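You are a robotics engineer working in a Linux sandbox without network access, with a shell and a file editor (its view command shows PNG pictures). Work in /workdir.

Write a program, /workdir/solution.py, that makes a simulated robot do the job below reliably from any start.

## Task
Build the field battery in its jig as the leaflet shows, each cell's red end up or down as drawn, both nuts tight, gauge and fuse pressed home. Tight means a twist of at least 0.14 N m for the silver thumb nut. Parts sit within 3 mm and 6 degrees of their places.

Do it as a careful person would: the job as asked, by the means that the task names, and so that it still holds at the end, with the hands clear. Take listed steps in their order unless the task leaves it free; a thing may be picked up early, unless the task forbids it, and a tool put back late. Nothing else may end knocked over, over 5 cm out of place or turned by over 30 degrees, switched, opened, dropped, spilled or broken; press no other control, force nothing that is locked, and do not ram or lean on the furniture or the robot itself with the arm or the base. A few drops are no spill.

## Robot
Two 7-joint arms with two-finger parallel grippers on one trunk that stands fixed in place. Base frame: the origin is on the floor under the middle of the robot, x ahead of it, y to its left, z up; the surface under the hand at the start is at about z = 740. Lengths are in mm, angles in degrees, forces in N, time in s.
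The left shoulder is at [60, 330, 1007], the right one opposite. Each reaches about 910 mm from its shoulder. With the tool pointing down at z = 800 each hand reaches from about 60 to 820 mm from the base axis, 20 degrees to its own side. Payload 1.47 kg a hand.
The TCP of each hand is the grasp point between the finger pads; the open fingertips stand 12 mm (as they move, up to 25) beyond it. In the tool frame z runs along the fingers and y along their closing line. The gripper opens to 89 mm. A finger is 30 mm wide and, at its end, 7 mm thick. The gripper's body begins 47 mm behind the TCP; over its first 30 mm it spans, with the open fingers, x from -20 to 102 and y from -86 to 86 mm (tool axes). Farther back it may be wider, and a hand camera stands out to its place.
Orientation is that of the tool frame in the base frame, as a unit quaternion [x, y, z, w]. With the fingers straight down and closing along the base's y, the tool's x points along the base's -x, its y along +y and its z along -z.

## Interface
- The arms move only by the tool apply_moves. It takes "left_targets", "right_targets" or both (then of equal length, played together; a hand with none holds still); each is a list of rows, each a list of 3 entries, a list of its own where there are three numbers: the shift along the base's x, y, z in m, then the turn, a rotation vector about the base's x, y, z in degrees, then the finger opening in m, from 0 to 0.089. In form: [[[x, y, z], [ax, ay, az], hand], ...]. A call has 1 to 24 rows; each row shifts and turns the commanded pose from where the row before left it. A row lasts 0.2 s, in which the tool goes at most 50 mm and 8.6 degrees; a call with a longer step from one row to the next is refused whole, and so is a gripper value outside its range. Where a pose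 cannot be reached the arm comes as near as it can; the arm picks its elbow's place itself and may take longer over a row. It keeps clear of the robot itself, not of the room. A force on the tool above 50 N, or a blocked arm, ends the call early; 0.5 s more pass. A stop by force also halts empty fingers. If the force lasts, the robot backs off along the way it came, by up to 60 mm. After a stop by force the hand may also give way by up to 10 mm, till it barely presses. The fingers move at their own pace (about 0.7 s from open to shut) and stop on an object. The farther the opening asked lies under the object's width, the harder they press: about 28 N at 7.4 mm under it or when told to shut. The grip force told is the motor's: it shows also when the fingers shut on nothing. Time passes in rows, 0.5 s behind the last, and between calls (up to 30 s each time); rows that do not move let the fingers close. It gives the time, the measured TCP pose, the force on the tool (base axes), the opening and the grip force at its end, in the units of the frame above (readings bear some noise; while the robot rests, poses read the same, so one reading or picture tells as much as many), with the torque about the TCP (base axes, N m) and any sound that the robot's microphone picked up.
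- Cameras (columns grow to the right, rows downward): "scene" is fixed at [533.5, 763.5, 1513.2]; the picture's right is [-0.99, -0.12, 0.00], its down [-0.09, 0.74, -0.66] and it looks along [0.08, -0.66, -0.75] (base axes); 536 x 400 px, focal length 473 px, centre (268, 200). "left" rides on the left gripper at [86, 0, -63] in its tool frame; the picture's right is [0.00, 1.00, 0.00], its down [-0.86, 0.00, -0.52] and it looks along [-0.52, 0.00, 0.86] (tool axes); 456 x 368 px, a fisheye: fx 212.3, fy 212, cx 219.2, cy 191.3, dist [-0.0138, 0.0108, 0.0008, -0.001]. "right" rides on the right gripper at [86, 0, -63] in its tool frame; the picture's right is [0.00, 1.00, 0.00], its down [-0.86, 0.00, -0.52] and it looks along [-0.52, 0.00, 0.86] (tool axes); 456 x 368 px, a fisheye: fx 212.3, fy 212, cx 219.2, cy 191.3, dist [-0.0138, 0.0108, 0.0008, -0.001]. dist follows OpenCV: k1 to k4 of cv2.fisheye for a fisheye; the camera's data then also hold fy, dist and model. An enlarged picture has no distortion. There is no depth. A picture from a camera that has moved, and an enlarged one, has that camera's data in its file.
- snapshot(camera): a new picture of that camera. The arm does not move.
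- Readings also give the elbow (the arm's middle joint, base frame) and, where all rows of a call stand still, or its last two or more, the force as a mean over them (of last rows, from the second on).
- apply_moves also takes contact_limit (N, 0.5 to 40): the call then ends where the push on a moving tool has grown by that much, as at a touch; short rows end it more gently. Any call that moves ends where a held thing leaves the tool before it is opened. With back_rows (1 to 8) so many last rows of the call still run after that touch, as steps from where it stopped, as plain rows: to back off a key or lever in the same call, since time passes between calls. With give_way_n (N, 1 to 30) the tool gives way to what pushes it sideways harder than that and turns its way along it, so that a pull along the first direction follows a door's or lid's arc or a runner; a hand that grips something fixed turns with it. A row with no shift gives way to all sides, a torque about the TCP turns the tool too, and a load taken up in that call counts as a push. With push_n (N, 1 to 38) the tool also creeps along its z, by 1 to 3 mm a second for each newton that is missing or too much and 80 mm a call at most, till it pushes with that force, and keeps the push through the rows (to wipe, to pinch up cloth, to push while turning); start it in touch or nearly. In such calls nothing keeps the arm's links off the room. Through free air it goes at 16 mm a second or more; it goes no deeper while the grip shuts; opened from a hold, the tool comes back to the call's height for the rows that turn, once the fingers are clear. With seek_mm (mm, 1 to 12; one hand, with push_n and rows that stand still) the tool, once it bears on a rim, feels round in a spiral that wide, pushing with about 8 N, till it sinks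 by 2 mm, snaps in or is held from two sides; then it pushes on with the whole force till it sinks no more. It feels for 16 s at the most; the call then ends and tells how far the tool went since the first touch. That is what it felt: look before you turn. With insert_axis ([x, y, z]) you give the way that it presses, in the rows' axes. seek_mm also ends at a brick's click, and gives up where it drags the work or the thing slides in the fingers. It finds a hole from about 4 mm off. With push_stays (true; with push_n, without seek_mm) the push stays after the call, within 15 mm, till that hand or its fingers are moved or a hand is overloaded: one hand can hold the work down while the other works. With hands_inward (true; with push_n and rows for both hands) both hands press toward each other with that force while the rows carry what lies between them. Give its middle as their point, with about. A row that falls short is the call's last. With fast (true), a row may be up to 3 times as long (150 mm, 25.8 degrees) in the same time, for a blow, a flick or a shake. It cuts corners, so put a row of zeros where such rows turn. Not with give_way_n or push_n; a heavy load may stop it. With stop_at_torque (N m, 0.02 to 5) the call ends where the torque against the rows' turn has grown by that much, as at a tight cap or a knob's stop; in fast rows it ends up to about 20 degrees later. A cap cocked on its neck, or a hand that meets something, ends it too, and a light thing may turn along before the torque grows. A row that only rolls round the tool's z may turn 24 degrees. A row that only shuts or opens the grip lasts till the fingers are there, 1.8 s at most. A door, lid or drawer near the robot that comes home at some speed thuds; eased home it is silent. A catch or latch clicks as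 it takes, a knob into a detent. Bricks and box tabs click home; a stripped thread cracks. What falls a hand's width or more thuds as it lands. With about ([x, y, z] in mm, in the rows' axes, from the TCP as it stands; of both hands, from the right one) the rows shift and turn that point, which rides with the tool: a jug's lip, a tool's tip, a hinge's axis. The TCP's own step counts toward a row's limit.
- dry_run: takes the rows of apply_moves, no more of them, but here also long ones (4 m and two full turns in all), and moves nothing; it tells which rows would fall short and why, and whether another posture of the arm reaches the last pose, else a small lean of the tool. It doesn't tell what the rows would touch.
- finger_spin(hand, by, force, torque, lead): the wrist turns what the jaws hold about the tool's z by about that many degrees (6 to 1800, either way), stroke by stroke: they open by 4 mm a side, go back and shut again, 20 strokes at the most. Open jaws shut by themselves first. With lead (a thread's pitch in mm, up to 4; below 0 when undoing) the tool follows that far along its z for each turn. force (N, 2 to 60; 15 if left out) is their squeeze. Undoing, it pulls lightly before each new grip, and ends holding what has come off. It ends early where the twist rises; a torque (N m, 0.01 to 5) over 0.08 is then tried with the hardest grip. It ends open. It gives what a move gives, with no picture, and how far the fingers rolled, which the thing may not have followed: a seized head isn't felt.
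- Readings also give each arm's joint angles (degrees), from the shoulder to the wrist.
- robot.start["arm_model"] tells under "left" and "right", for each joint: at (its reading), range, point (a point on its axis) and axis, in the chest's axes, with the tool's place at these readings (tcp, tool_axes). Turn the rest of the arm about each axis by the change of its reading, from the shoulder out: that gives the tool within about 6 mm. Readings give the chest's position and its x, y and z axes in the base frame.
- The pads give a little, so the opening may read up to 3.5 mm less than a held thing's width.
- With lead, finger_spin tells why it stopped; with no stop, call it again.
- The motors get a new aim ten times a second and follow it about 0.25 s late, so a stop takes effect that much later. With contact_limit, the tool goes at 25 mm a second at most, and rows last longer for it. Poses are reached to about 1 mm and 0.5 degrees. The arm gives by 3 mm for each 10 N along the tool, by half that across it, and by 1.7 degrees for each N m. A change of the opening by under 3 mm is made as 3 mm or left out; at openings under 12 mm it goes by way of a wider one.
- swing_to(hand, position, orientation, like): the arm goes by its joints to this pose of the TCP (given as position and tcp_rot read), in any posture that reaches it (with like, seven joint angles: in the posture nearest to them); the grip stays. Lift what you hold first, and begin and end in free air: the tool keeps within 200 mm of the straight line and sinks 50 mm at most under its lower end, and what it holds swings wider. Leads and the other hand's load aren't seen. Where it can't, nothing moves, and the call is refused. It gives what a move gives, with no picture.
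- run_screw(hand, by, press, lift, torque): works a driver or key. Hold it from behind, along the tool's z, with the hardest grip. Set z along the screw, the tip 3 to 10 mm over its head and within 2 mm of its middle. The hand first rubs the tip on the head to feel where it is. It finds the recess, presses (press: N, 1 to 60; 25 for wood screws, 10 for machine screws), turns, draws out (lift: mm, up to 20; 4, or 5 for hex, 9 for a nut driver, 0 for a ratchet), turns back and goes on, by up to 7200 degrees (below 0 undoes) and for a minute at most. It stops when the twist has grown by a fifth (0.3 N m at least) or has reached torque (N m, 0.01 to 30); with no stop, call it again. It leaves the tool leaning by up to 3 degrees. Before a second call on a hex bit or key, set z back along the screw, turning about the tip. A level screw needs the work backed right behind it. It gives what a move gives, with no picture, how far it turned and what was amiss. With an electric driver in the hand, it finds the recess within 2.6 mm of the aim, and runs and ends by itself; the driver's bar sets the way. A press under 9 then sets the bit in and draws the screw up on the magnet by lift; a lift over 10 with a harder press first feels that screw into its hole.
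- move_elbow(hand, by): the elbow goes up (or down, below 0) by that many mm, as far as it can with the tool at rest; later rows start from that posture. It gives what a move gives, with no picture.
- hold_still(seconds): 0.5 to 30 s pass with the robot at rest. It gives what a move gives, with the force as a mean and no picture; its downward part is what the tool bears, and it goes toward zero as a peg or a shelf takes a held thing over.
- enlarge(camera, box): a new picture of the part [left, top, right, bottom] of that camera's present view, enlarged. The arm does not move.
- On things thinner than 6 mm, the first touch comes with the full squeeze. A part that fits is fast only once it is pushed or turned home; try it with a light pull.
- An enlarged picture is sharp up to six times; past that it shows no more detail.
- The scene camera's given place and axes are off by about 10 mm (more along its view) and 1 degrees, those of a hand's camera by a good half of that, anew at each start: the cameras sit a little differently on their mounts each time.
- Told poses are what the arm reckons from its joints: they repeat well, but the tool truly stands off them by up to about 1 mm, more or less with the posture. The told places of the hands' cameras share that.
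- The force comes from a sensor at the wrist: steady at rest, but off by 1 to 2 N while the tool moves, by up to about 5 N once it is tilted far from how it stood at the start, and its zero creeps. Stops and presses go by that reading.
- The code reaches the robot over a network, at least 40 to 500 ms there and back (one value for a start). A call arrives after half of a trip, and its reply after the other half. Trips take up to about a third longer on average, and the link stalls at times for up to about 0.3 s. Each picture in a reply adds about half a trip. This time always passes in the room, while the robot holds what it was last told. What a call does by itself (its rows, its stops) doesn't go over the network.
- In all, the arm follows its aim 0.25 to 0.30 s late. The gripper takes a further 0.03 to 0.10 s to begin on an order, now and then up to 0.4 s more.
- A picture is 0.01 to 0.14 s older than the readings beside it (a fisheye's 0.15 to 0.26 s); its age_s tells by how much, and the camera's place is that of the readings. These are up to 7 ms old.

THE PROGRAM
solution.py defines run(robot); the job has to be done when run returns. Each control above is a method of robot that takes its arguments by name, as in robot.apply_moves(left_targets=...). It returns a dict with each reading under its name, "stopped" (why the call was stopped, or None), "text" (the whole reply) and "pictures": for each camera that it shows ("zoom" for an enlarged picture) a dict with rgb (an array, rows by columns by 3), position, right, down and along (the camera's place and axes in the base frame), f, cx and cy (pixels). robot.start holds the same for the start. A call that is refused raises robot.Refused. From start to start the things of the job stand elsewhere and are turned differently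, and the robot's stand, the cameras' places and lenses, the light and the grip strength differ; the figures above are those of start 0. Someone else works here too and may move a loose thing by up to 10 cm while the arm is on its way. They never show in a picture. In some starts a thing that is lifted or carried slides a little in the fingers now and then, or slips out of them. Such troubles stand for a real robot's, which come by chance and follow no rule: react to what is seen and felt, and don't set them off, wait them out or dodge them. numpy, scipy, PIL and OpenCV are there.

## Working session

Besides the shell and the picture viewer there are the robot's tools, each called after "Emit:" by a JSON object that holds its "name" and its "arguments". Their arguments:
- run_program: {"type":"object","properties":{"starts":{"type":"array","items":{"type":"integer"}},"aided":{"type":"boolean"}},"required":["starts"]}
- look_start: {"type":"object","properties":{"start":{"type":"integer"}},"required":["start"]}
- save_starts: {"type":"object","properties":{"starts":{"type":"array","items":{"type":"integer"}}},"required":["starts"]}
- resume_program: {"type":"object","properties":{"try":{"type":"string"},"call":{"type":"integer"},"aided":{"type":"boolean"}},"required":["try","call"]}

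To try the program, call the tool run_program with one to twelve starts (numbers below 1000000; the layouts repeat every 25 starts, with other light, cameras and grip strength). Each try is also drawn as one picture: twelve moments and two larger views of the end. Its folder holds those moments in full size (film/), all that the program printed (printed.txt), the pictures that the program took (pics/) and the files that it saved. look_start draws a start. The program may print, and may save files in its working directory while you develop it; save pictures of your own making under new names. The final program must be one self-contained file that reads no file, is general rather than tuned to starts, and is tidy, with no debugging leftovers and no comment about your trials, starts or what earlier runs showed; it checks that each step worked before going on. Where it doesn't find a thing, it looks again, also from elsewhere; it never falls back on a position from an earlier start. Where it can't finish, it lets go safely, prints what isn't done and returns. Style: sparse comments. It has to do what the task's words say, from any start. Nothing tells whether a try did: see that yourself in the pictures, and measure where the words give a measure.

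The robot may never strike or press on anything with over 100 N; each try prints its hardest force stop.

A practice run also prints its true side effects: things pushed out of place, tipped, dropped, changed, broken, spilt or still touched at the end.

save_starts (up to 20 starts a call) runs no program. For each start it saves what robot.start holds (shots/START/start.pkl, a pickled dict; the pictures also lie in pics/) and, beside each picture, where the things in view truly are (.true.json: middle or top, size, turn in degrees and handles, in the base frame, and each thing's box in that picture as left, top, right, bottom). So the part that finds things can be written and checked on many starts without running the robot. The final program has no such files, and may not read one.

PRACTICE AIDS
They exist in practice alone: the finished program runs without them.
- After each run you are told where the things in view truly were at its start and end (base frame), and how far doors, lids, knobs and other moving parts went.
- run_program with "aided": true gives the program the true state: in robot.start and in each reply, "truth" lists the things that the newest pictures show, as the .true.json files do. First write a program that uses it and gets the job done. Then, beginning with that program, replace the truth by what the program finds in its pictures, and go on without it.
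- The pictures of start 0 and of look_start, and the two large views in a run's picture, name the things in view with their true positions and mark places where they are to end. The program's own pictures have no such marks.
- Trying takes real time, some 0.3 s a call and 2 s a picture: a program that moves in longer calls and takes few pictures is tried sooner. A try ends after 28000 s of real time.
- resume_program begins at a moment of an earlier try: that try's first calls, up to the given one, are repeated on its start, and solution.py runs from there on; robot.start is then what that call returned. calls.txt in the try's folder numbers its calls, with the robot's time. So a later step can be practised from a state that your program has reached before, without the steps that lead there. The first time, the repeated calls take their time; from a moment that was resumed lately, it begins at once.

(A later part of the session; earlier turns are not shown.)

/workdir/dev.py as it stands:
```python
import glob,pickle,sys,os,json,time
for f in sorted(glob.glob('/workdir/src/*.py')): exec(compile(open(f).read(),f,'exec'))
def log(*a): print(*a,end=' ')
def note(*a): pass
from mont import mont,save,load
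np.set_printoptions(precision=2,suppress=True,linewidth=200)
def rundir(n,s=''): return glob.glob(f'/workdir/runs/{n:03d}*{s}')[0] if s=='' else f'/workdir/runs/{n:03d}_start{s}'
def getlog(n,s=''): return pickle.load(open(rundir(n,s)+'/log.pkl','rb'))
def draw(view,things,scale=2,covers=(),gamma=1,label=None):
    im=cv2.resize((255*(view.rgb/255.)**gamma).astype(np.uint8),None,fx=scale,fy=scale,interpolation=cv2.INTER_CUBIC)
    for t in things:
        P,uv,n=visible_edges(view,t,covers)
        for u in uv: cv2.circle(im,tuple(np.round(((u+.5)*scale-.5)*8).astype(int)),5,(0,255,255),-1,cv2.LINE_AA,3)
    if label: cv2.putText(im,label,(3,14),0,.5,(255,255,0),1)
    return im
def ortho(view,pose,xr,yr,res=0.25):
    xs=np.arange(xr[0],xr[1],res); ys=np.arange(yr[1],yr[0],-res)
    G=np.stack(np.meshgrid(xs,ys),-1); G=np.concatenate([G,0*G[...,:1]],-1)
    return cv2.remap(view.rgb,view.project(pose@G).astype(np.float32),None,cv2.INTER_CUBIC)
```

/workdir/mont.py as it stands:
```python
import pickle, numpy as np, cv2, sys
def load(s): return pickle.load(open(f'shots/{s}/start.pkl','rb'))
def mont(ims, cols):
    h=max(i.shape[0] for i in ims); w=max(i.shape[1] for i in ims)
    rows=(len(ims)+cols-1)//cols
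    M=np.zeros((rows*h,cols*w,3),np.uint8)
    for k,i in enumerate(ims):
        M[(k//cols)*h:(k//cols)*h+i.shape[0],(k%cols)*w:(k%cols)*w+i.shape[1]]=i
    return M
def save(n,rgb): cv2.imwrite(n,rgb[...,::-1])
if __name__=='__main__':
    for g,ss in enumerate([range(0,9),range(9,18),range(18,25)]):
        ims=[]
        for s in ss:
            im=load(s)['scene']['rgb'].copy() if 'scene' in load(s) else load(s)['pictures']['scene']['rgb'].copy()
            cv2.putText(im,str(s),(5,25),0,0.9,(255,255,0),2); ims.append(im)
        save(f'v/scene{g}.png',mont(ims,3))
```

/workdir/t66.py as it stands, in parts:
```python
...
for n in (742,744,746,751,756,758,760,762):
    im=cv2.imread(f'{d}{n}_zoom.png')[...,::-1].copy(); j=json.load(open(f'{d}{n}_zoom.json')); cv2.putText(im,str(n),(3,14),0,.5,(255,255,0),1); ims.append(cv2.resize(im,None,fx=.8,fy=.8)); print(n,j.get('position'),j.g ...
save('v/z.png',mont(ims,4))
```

View /workdir/v/z.png

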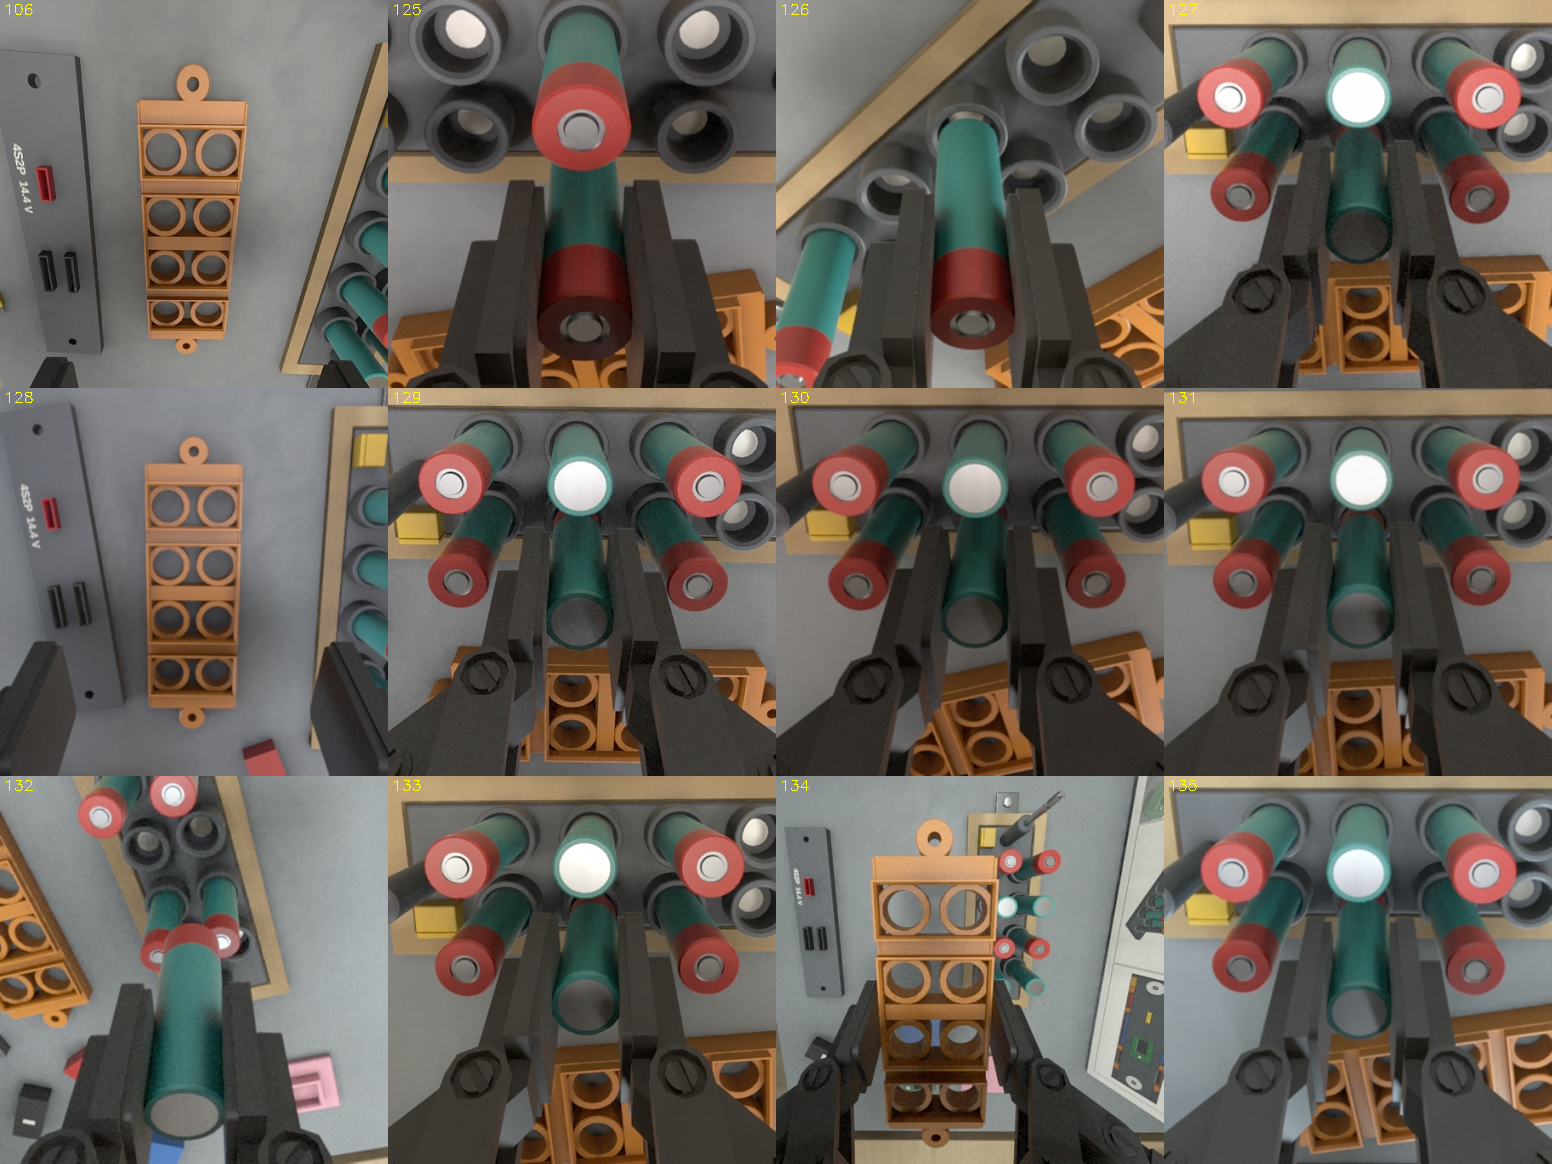

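View /workdir/v/y.png

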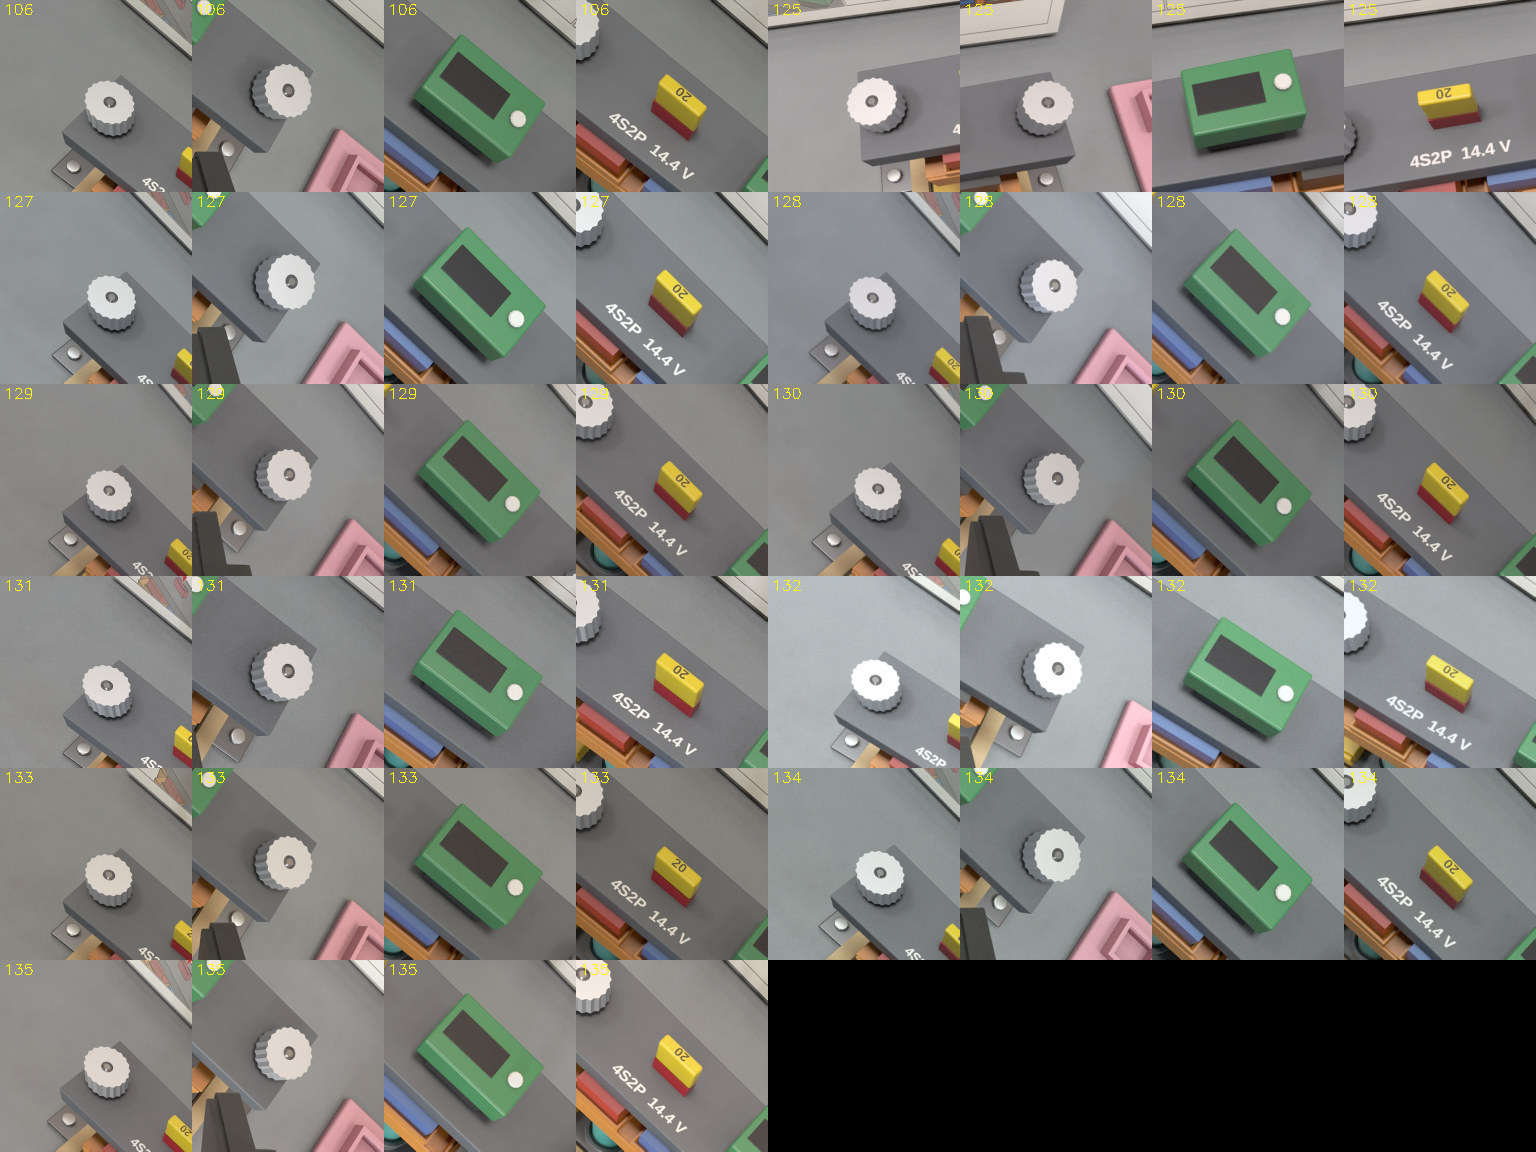

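```bash
cd /workdir; cat > t67.py <<'E'
from dev import *
A,B=[],[]
for s in [106]+list(range(125,136)):
    fs=sorted((f for f in glob.glob(f'runs/041_start{s}/pics/*_zoom.png')),key=lambda f:int(f.split('/')[-1].split('_')[0]))
    num=lambda f:f.split('/')[-1].split('_')[0]
    def rd(f,k,l):
        im=cv2.imread(f)[...,::-1]; im=(255*(im/255.)**.7).astype(np.uint8); im=cv2.resize(im,None,fx=k,fy=k,interpolation=cv2.INTER_AREA); cv2.putText(im,l,(3,14),0,.5,(255,255,0),1); return im
    I=[]
    for f in fs:
        h=cv2.cvtColor(cv2.imread(f),cv2.COLOR_BGR2HSV).astype(float); H=2*h[...,0]; S=h[...,1]/255; V=h[...,2]; j=json.load(open(f[:-3]+'json'))
        I.append((((abs(H-23)<9)&(S>.58)&(V>40)).mean(),((abs(H-172)<22)&(S>.3)&(V>25)).mean(),((abs(H-220)<15)&(S>.4)&(V>40)).mean(),j['position'][2],j['f']))
    I=np.array(I)
    k=[i for i in range(80,len(fs)) if I[i,0]>.045 and I[i,1]>.004 and I[i,4]<700 and 960<I[i,3]<1035 and I[i-1,0]>.1 and I[i-1,3]<900]
    A.append(rd(fs[k[0]] if k else fs[0],.85,f'{s}'))
    wide=(I[:,3]>1030)&(I[:,4]<520)
    ev=[i for i in range(26,len(fs)-4) if wide[i] and not wide[i-1]]
    print(s,[num(fs[i]) for i in k],'wide at',[num(fs[i]) for i in ev])
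    for i in ev: B+=[rd(fs[j],.42,f'{s}:{num(fs[j])}') for j in(i-2,i-1,i,i+1)]
save('v/z.png',mont(A,4)); save('v/y.png',mont(B,8))
E
python t67.py
```

```text
106 [] wide at ['093', '189', '338']
125 [] wide at ['361']
126 [] wide at ['756', '785', '789', '806', '861', '865', '881', '937', '941', '957']
127 ['374'] wide at []
128 ['368'] wide at ['506']
129 ['371'] wide at ['301']
130 ['401'] wide at ['330']
131 [] wide at []
132 [] wide at ['256']
133 ['366'] wide at ['384', '858', '876', '892', '939']
134 ['430'] wide at ['120', '166', '584', '614']
135 ['390'] wide at ['219']
```

View /workdir/v/z.png

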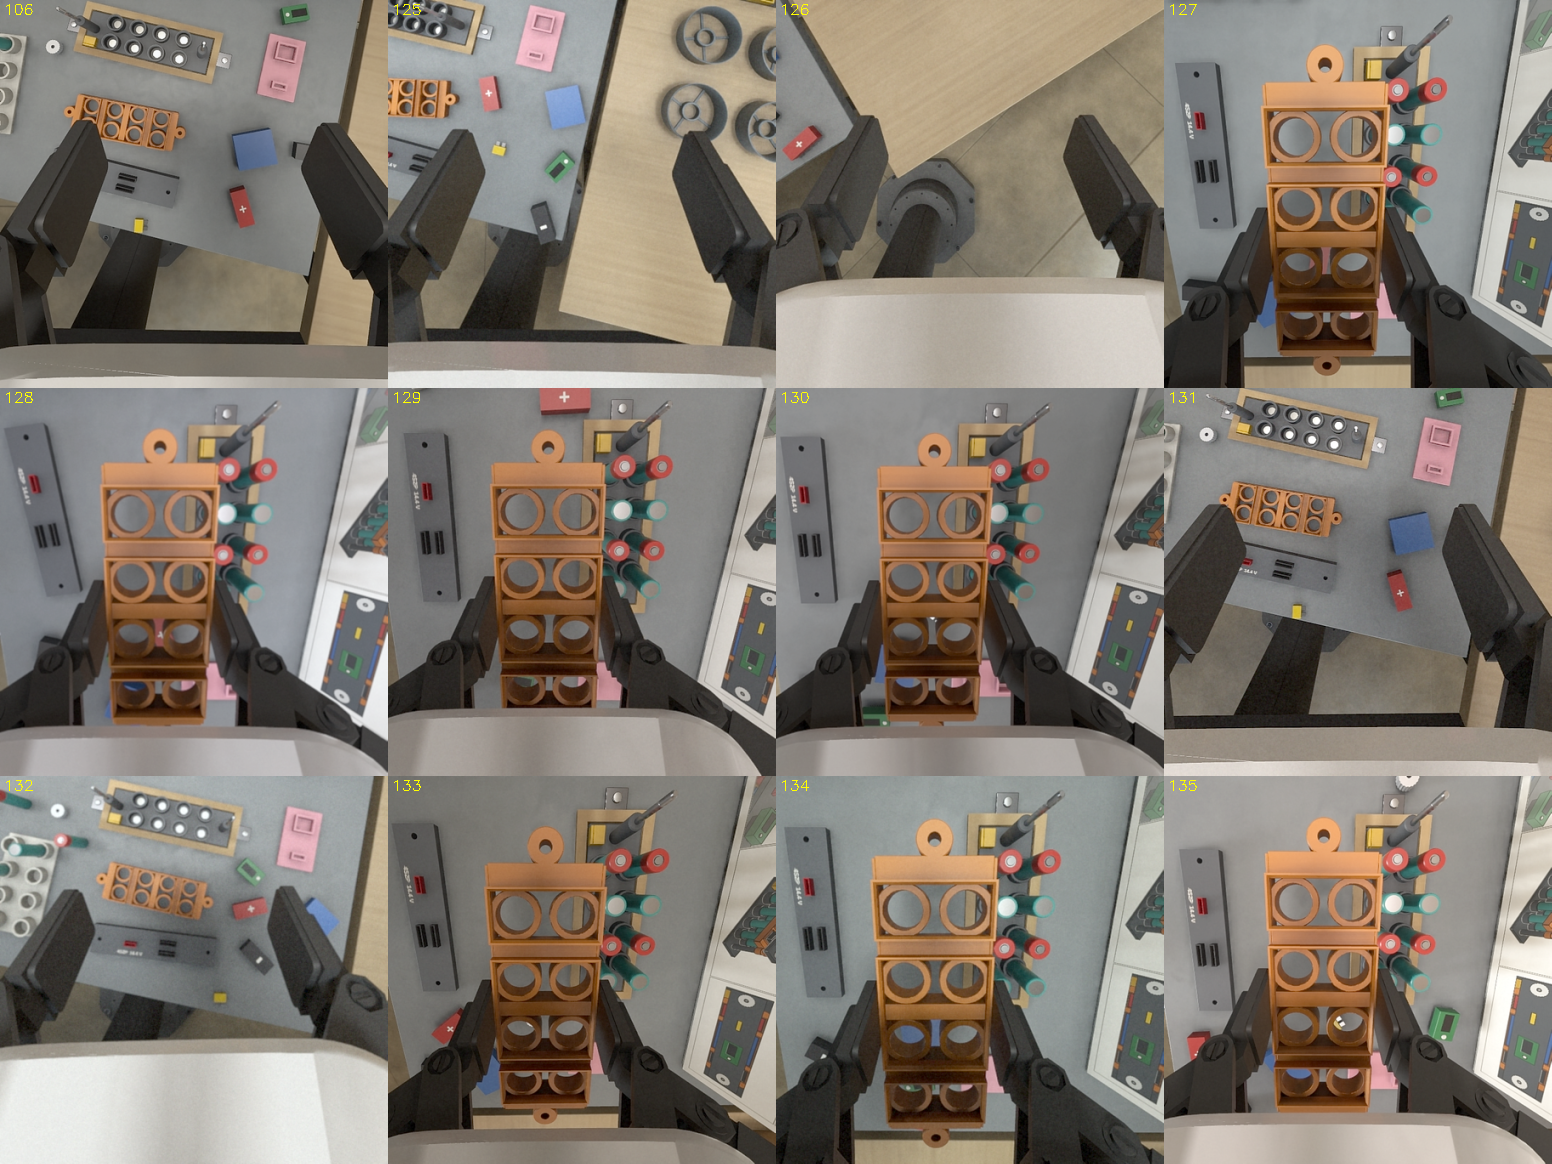

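View /workdir/v/y.png

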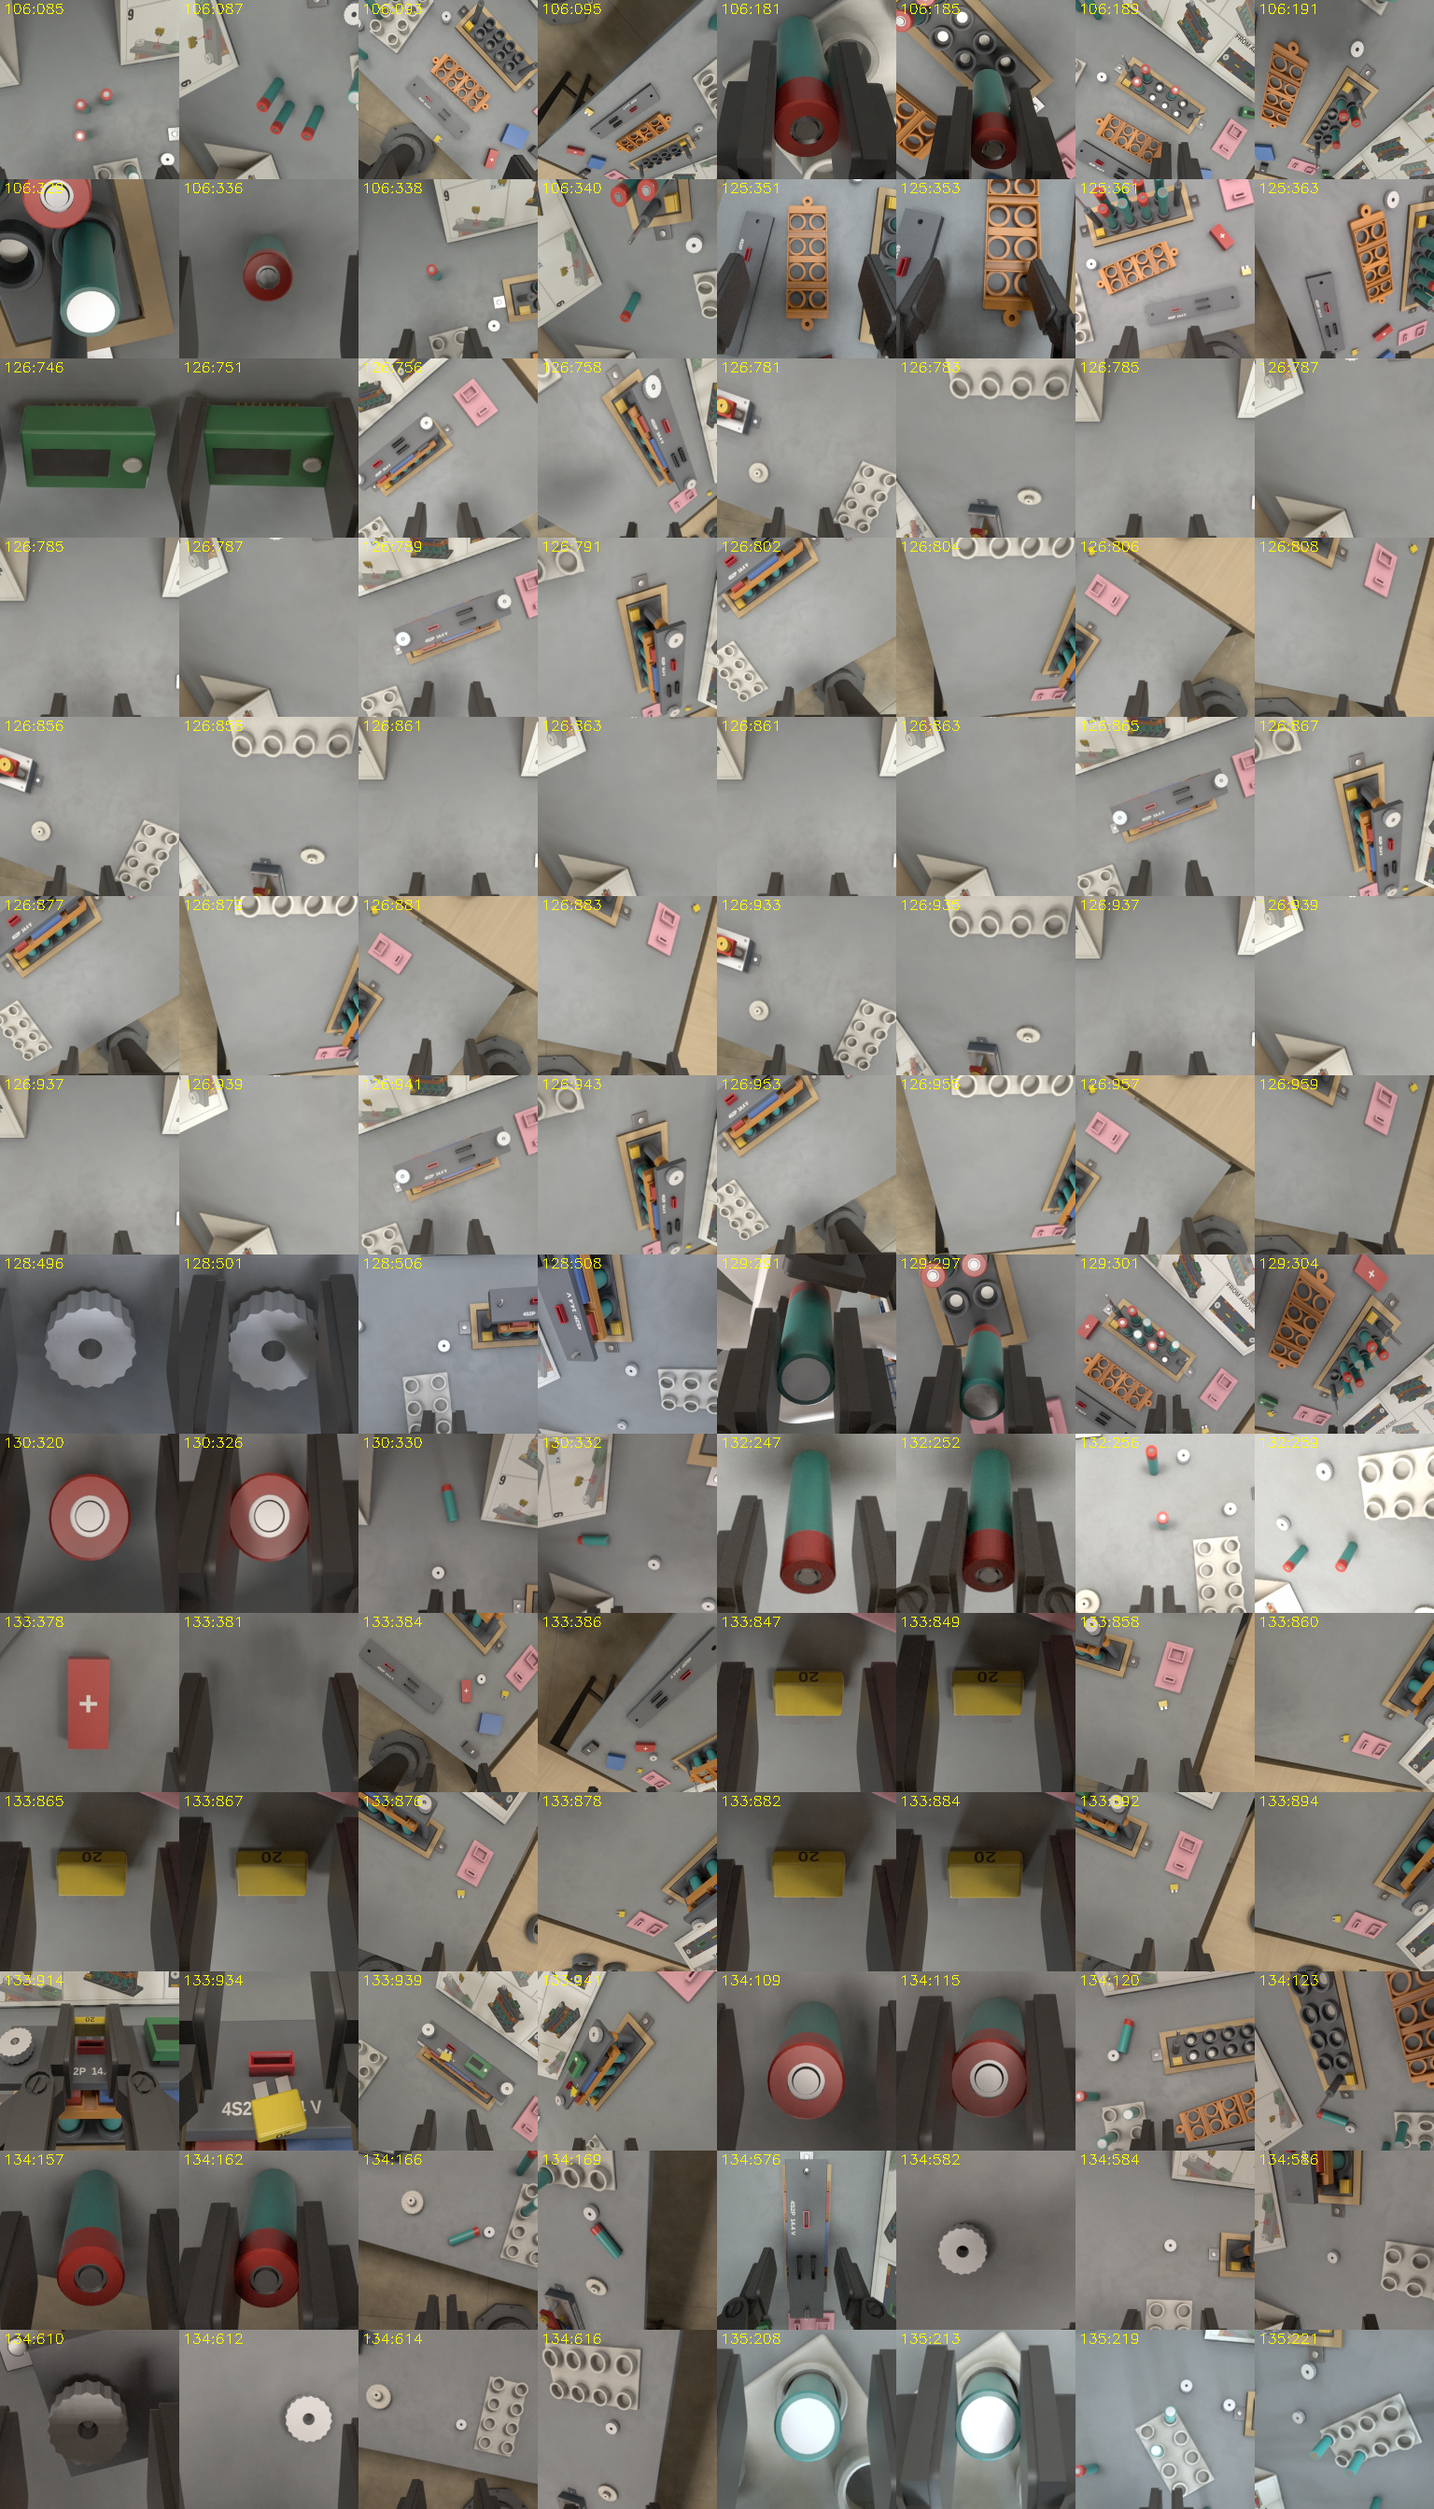

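```bash
cd /workdir && cmp solution.py v/solution_041.py && echo same && python -m py_compile solution.py && wc -l solution.py && grep -nE "open\(|truth|pickle|imwrite|\.save\(" solution.py | head; ls; cat t67.py
```

```text
same
2236 solution.py
__pycache__
an.py
both.sh
dev.py
drops.py
ds.py
e1.py
e10.py
e11.py
e12.py
e13.py
e2.py
fin.py
geofit.py
hook.py
lib0.py
mk.sh
mont.py
pics
probe.py
probe2.py
probe3.py
resume.py
runs
shots
show.py
solution.py
src
start0
sub.py
t.py
t1.py
t10.py
t11.py
t12.py
t13.py
t14.py
t15.py
t16.py
t17.py
t18.py
t19.py
t2.py
t20.py
t21.py
t22.py
t23.py
t24.py
t25.py
t26.py
t27.py
t28.py
t29.py
t3.py
t30.py
t31.py
t32.py
t33.py
t34.py
t35.py
t36.py
t37.py
t38.py
t39.py
t4.py
t40.py
t41.py
t42.py
t43.py
t44.py
t45.py
t46.py
t47.py
t48.py
t49.py
t5.py
t50.py
t51.py
t52.py
t53.py
t54.py
t55.py
t56.py
t57.py
t58.py
t59.py
t6.py
t60.py
t61.py
t62.py
t63.py
t64.py
t65.py
t66.py
t67.py
t7.py
t8.py
t9.py
tab.py
tr.py
tx.py
v
from dev import *
A,B=[],[]
for s in [106]+list(range(125,136)):
    fs=sorted((f for f in glob.glob(f'runs/041_start{s}/pics/*_zoom.png')),key=lambda f:int(f.split('/')[-1].split('_')[0]))
    num=lambda f:f.split('/')[-1].split('_')[0]
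    def rd(f,k,l):
        im=cv2.imread(f)[...,::-1]; im=(255*(im/255.)**.7).astype(np.uint8); im=cv2.resize(im,None,fx=k,fy=k,interpolation=cv2.INTER_AREA); cv2.putText(im,l,(3,14),0,.5,(255,255,0),1); return im
    I=[]
    for f in fs:
        h=cv2.cvtColor(cv2.imread(f),cv2.COLOR_BGR2HSV).astype(float); H=2*h[...,0]; S=h[...,1]/255; V=h[...,2]; j=json.load(open(f[:-3]+'json'))
        I.append((((abs(H-23)<9)&(S>.58)&(V>40)).mean(),((abs(H-172)<22)&(S>.3)&(V>25)).mean(),((abs(H-220)<15)&(S>.4)&(V>40)).mean(),j['position'][2],j['f']))
    I=np.array(I)
    k=[i for i in range(80,len(fs)) if I[i,0]>.045 and I[i,1]>.004 and I[i,4]<700 and 960<I[i,3]<1035 and I[i-1,0]>.1 and I[i-1,3]<900]
    A.append(rd(fs[k[0]] if k else fs[0],.85,f'{s}'))
    wide=(I[:,3]>1030)&(I[:,4]<520)
    ev=[i for i in range(26,len(fs)-4) if wide[i] and not wide[i-1]]
    print(s,[num(fs[i]) for i in k],'wide at',[num(fs[i]) for i in ev])
    for i in ev: B+=[rd(fs[j],.42,f'{s}:{num(fs[j])}') for j in(i-2,i-1,i,i+1)]
save('v/z.png',mont(A,4)); save('v/y.png',mont(B,8))
```

```bash
cd /workdir && cat > t68.py <<'EOF'
from dev import *
A=[]
for s in [106,125,131,132]:
    fs=sorted((f for f in glob.glob(f'runs/041_start{s}/pics/*_zoom.png')),key=lambda f:int(f.split('/')[-1].split('_')[0]))
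    num=lambda f:f.split('/')[-1].split('_')[0]
    I=[]
    for f in fs:
        h=cv2.cvtColor(cv2.imread(f),cv2.COLOR_BGR2HSV).astype(float); H=2*h[...,0]; S=h[...,1]/255; V=h[...,2]; j=json.load(open(f[:-3]+'json'))
        I.append((((abs(H-23)<9)&(S>.58)&(V>40)).mean(),((abs(H-172)<22)&(S>.3)&(V>25)).mean(),j['position'][2],j['f']))
    I=np.array(I)
    print(s,len(fs))
    B=[]
    for i in range(60,len(fs)):
        im=cv2.imread(fs[i])[...,::-1]; im=(255*(im/255.)**.7).astype(np.uint8); im=cv2.resize(im,(150,120),interpolation=cv2.INTER_AREA); cv2.putText(im,num(fs[i]),(3,12),0,.4,(255,255,0),1); B.append(im)
    save(f'v/p{s}.png',mont(B[:72],12))
EOF
python t68.py
```

```text
106 175
125 164
131 160
132 173
```

View /workdir/v/p131.png

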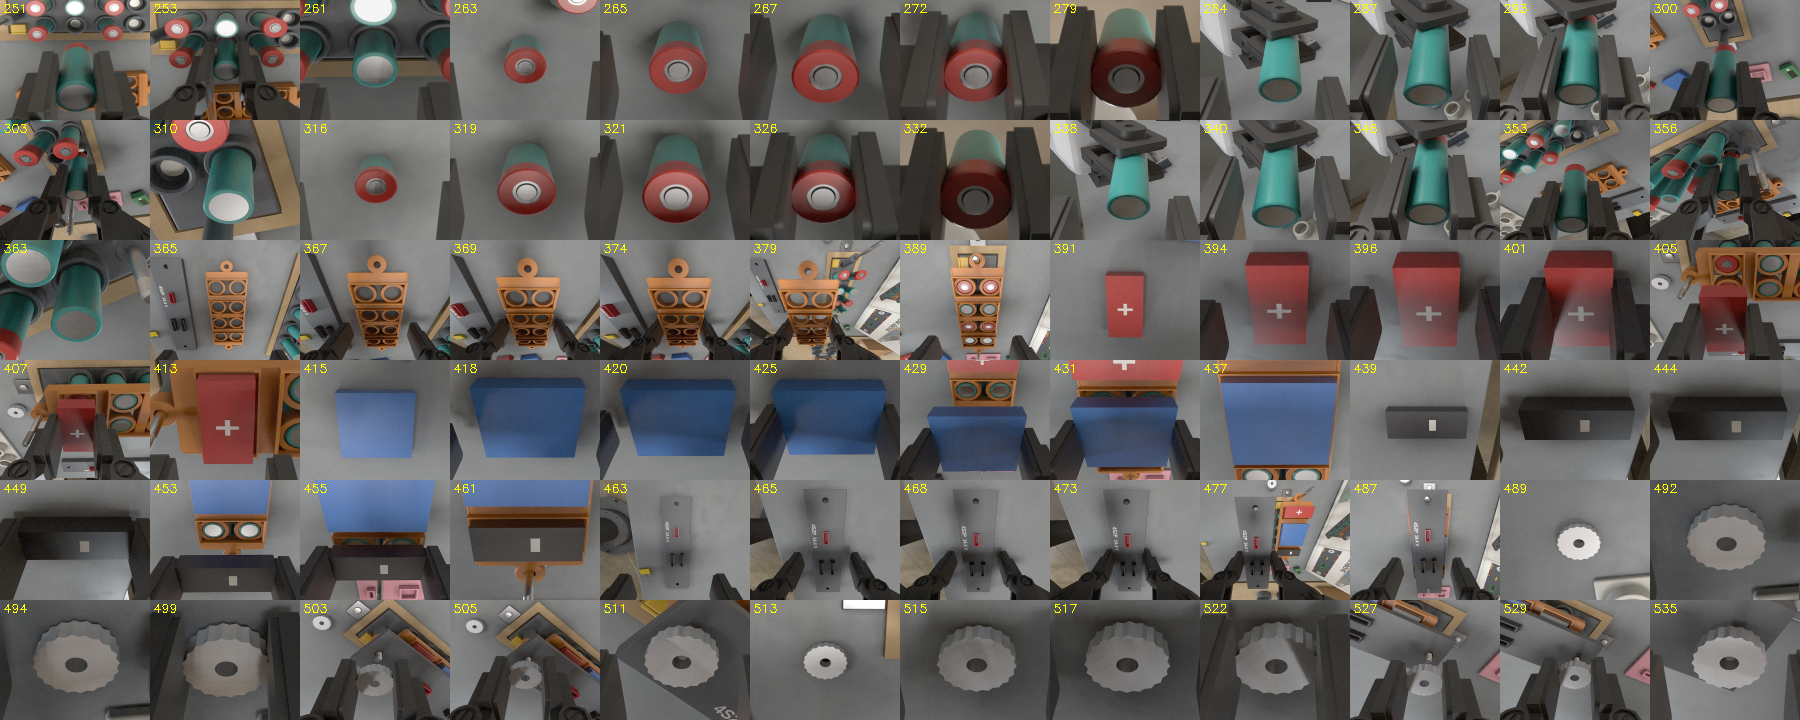

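```bash
cd /workdir && cat > t69.py <<'EOF'
from dev import *
A=[]
for s in [106,125,131,132]:
    fs=sorted((f for f in glob.glob(f'runs/041_start{s}/pics/*_zoom.png')),key=lambda f:int(f.split('/')[-1].split('_')[0]))
    num=lambda f:f.split('/')[-1].split('_')[0]
    o=[]
    for f in fs:
        h=cv2.cvtColor(cv2.imread(f),cv2.COLOR_BGR2HSV).astype(float); H=2*h[...,0]; S=h[...,1]/255; V=h[...,2]
        o.append(((abs(H-23)<10)&(S>.5)&(V>30)).mean())
    o=np.array(o)
    k=[i for i in range(70,len(fs)-5) if (o[i:i+5]>.04).all()][0]
    for i in range(k+3,k+7):
        im=cv2.imread(fs[i])[...,::-1]; im=(255*(im/255.)**.7).astype(np.uint8); im=cv2.resize(im,(456,368)); cv2.putText(im,f'{s}:{num(fs[i])}',(3,14),0,.5,(255,255,0),1); A.append(im)
save('v/z.png',mont(A,4))
EOF
python t69.py
```

```text
(no output)
```

View /workdir/v/z.png

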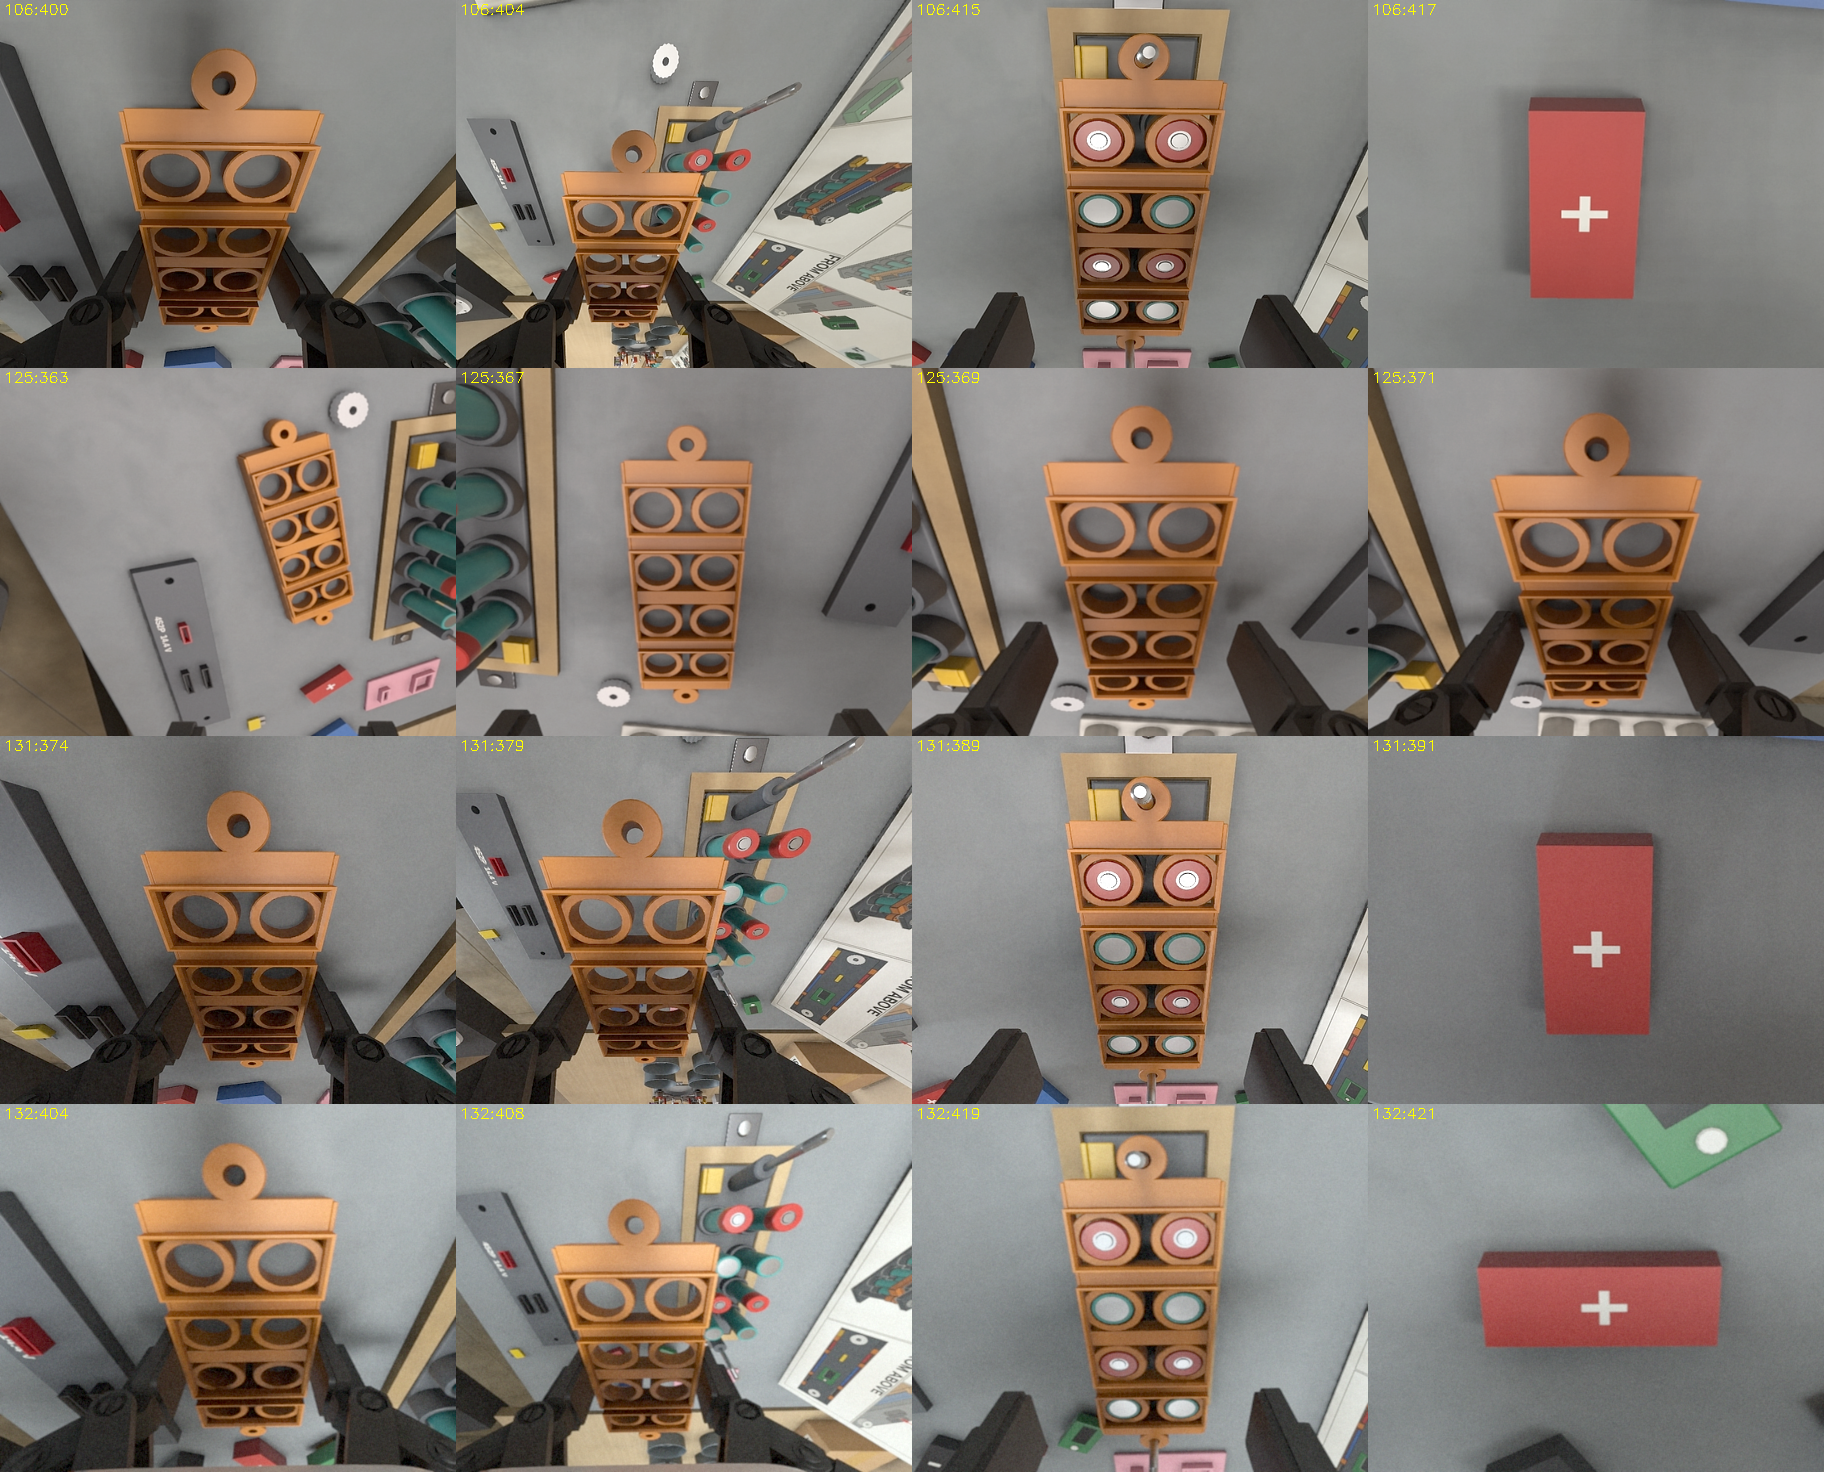

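```bash
cd /workdir && cat > t70.py <<'EOF'
from dev import *
A=[]
for s,a,b in [(125,5,13),(135,3,11)]:
    fs=sorted((f for f in glob.glob(f'runs/041_start{s}/pics/*_zoom.png')),key=lambda f:int(f.split('/')[-1].split('_')[0]))
    num=lambda f:f.split('/')[-1].split('_')[0]
    o=[]
    for f in fs:
        h=cv2.cvtColor(cv2.imread(f),cv2.COLOR_BGR2HSV).astype(float); H=2*h[...,0]; S=h[...,1]/255; V=h[...,2]
        o.append(((abs(H-23)<10)&(S>.5)&(V>30)).mean())
    o=np.array(o)
    k=[i for i in range(70,len(fs)-5) if (o[i:i+5]>.04).all()][0]
    for i in range(k+a,k+b):
        im=cv2.imread(fs[i])[...,::-1]; im=(255*(im/255.)**.7).astype(np.uint8); im=cv2.resize(im,(400,322)); cv2.putText(im,f'{s}:{num(fs[i])}',(3,14),0,.5,(255,255,0),1); A.append(im)
save('v/z.png',mont(A,4))
EOF
python t70.py; for s in 106 125 126 127 128 129 130 131 132 133 134 135; do echo "== $s"; cat runs/041_start$s/printed.txt | cut -c1-220; done
```

```text
== 106
The battery is built.
== 125
The battery is built.
== 126
Stopped: there is no way to bring a gauge to its place. Not done: gauge, fuse, the last look.
== 127
The battery is built.
== 128
The battery is built.
== 129
The battery is built.
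== 130
The battery is built.
== 131
The battery is built.
== 132
The battery is built.
== 133
The battery is built.
== 134
The battery is built.
== 135
The battery is built.
```

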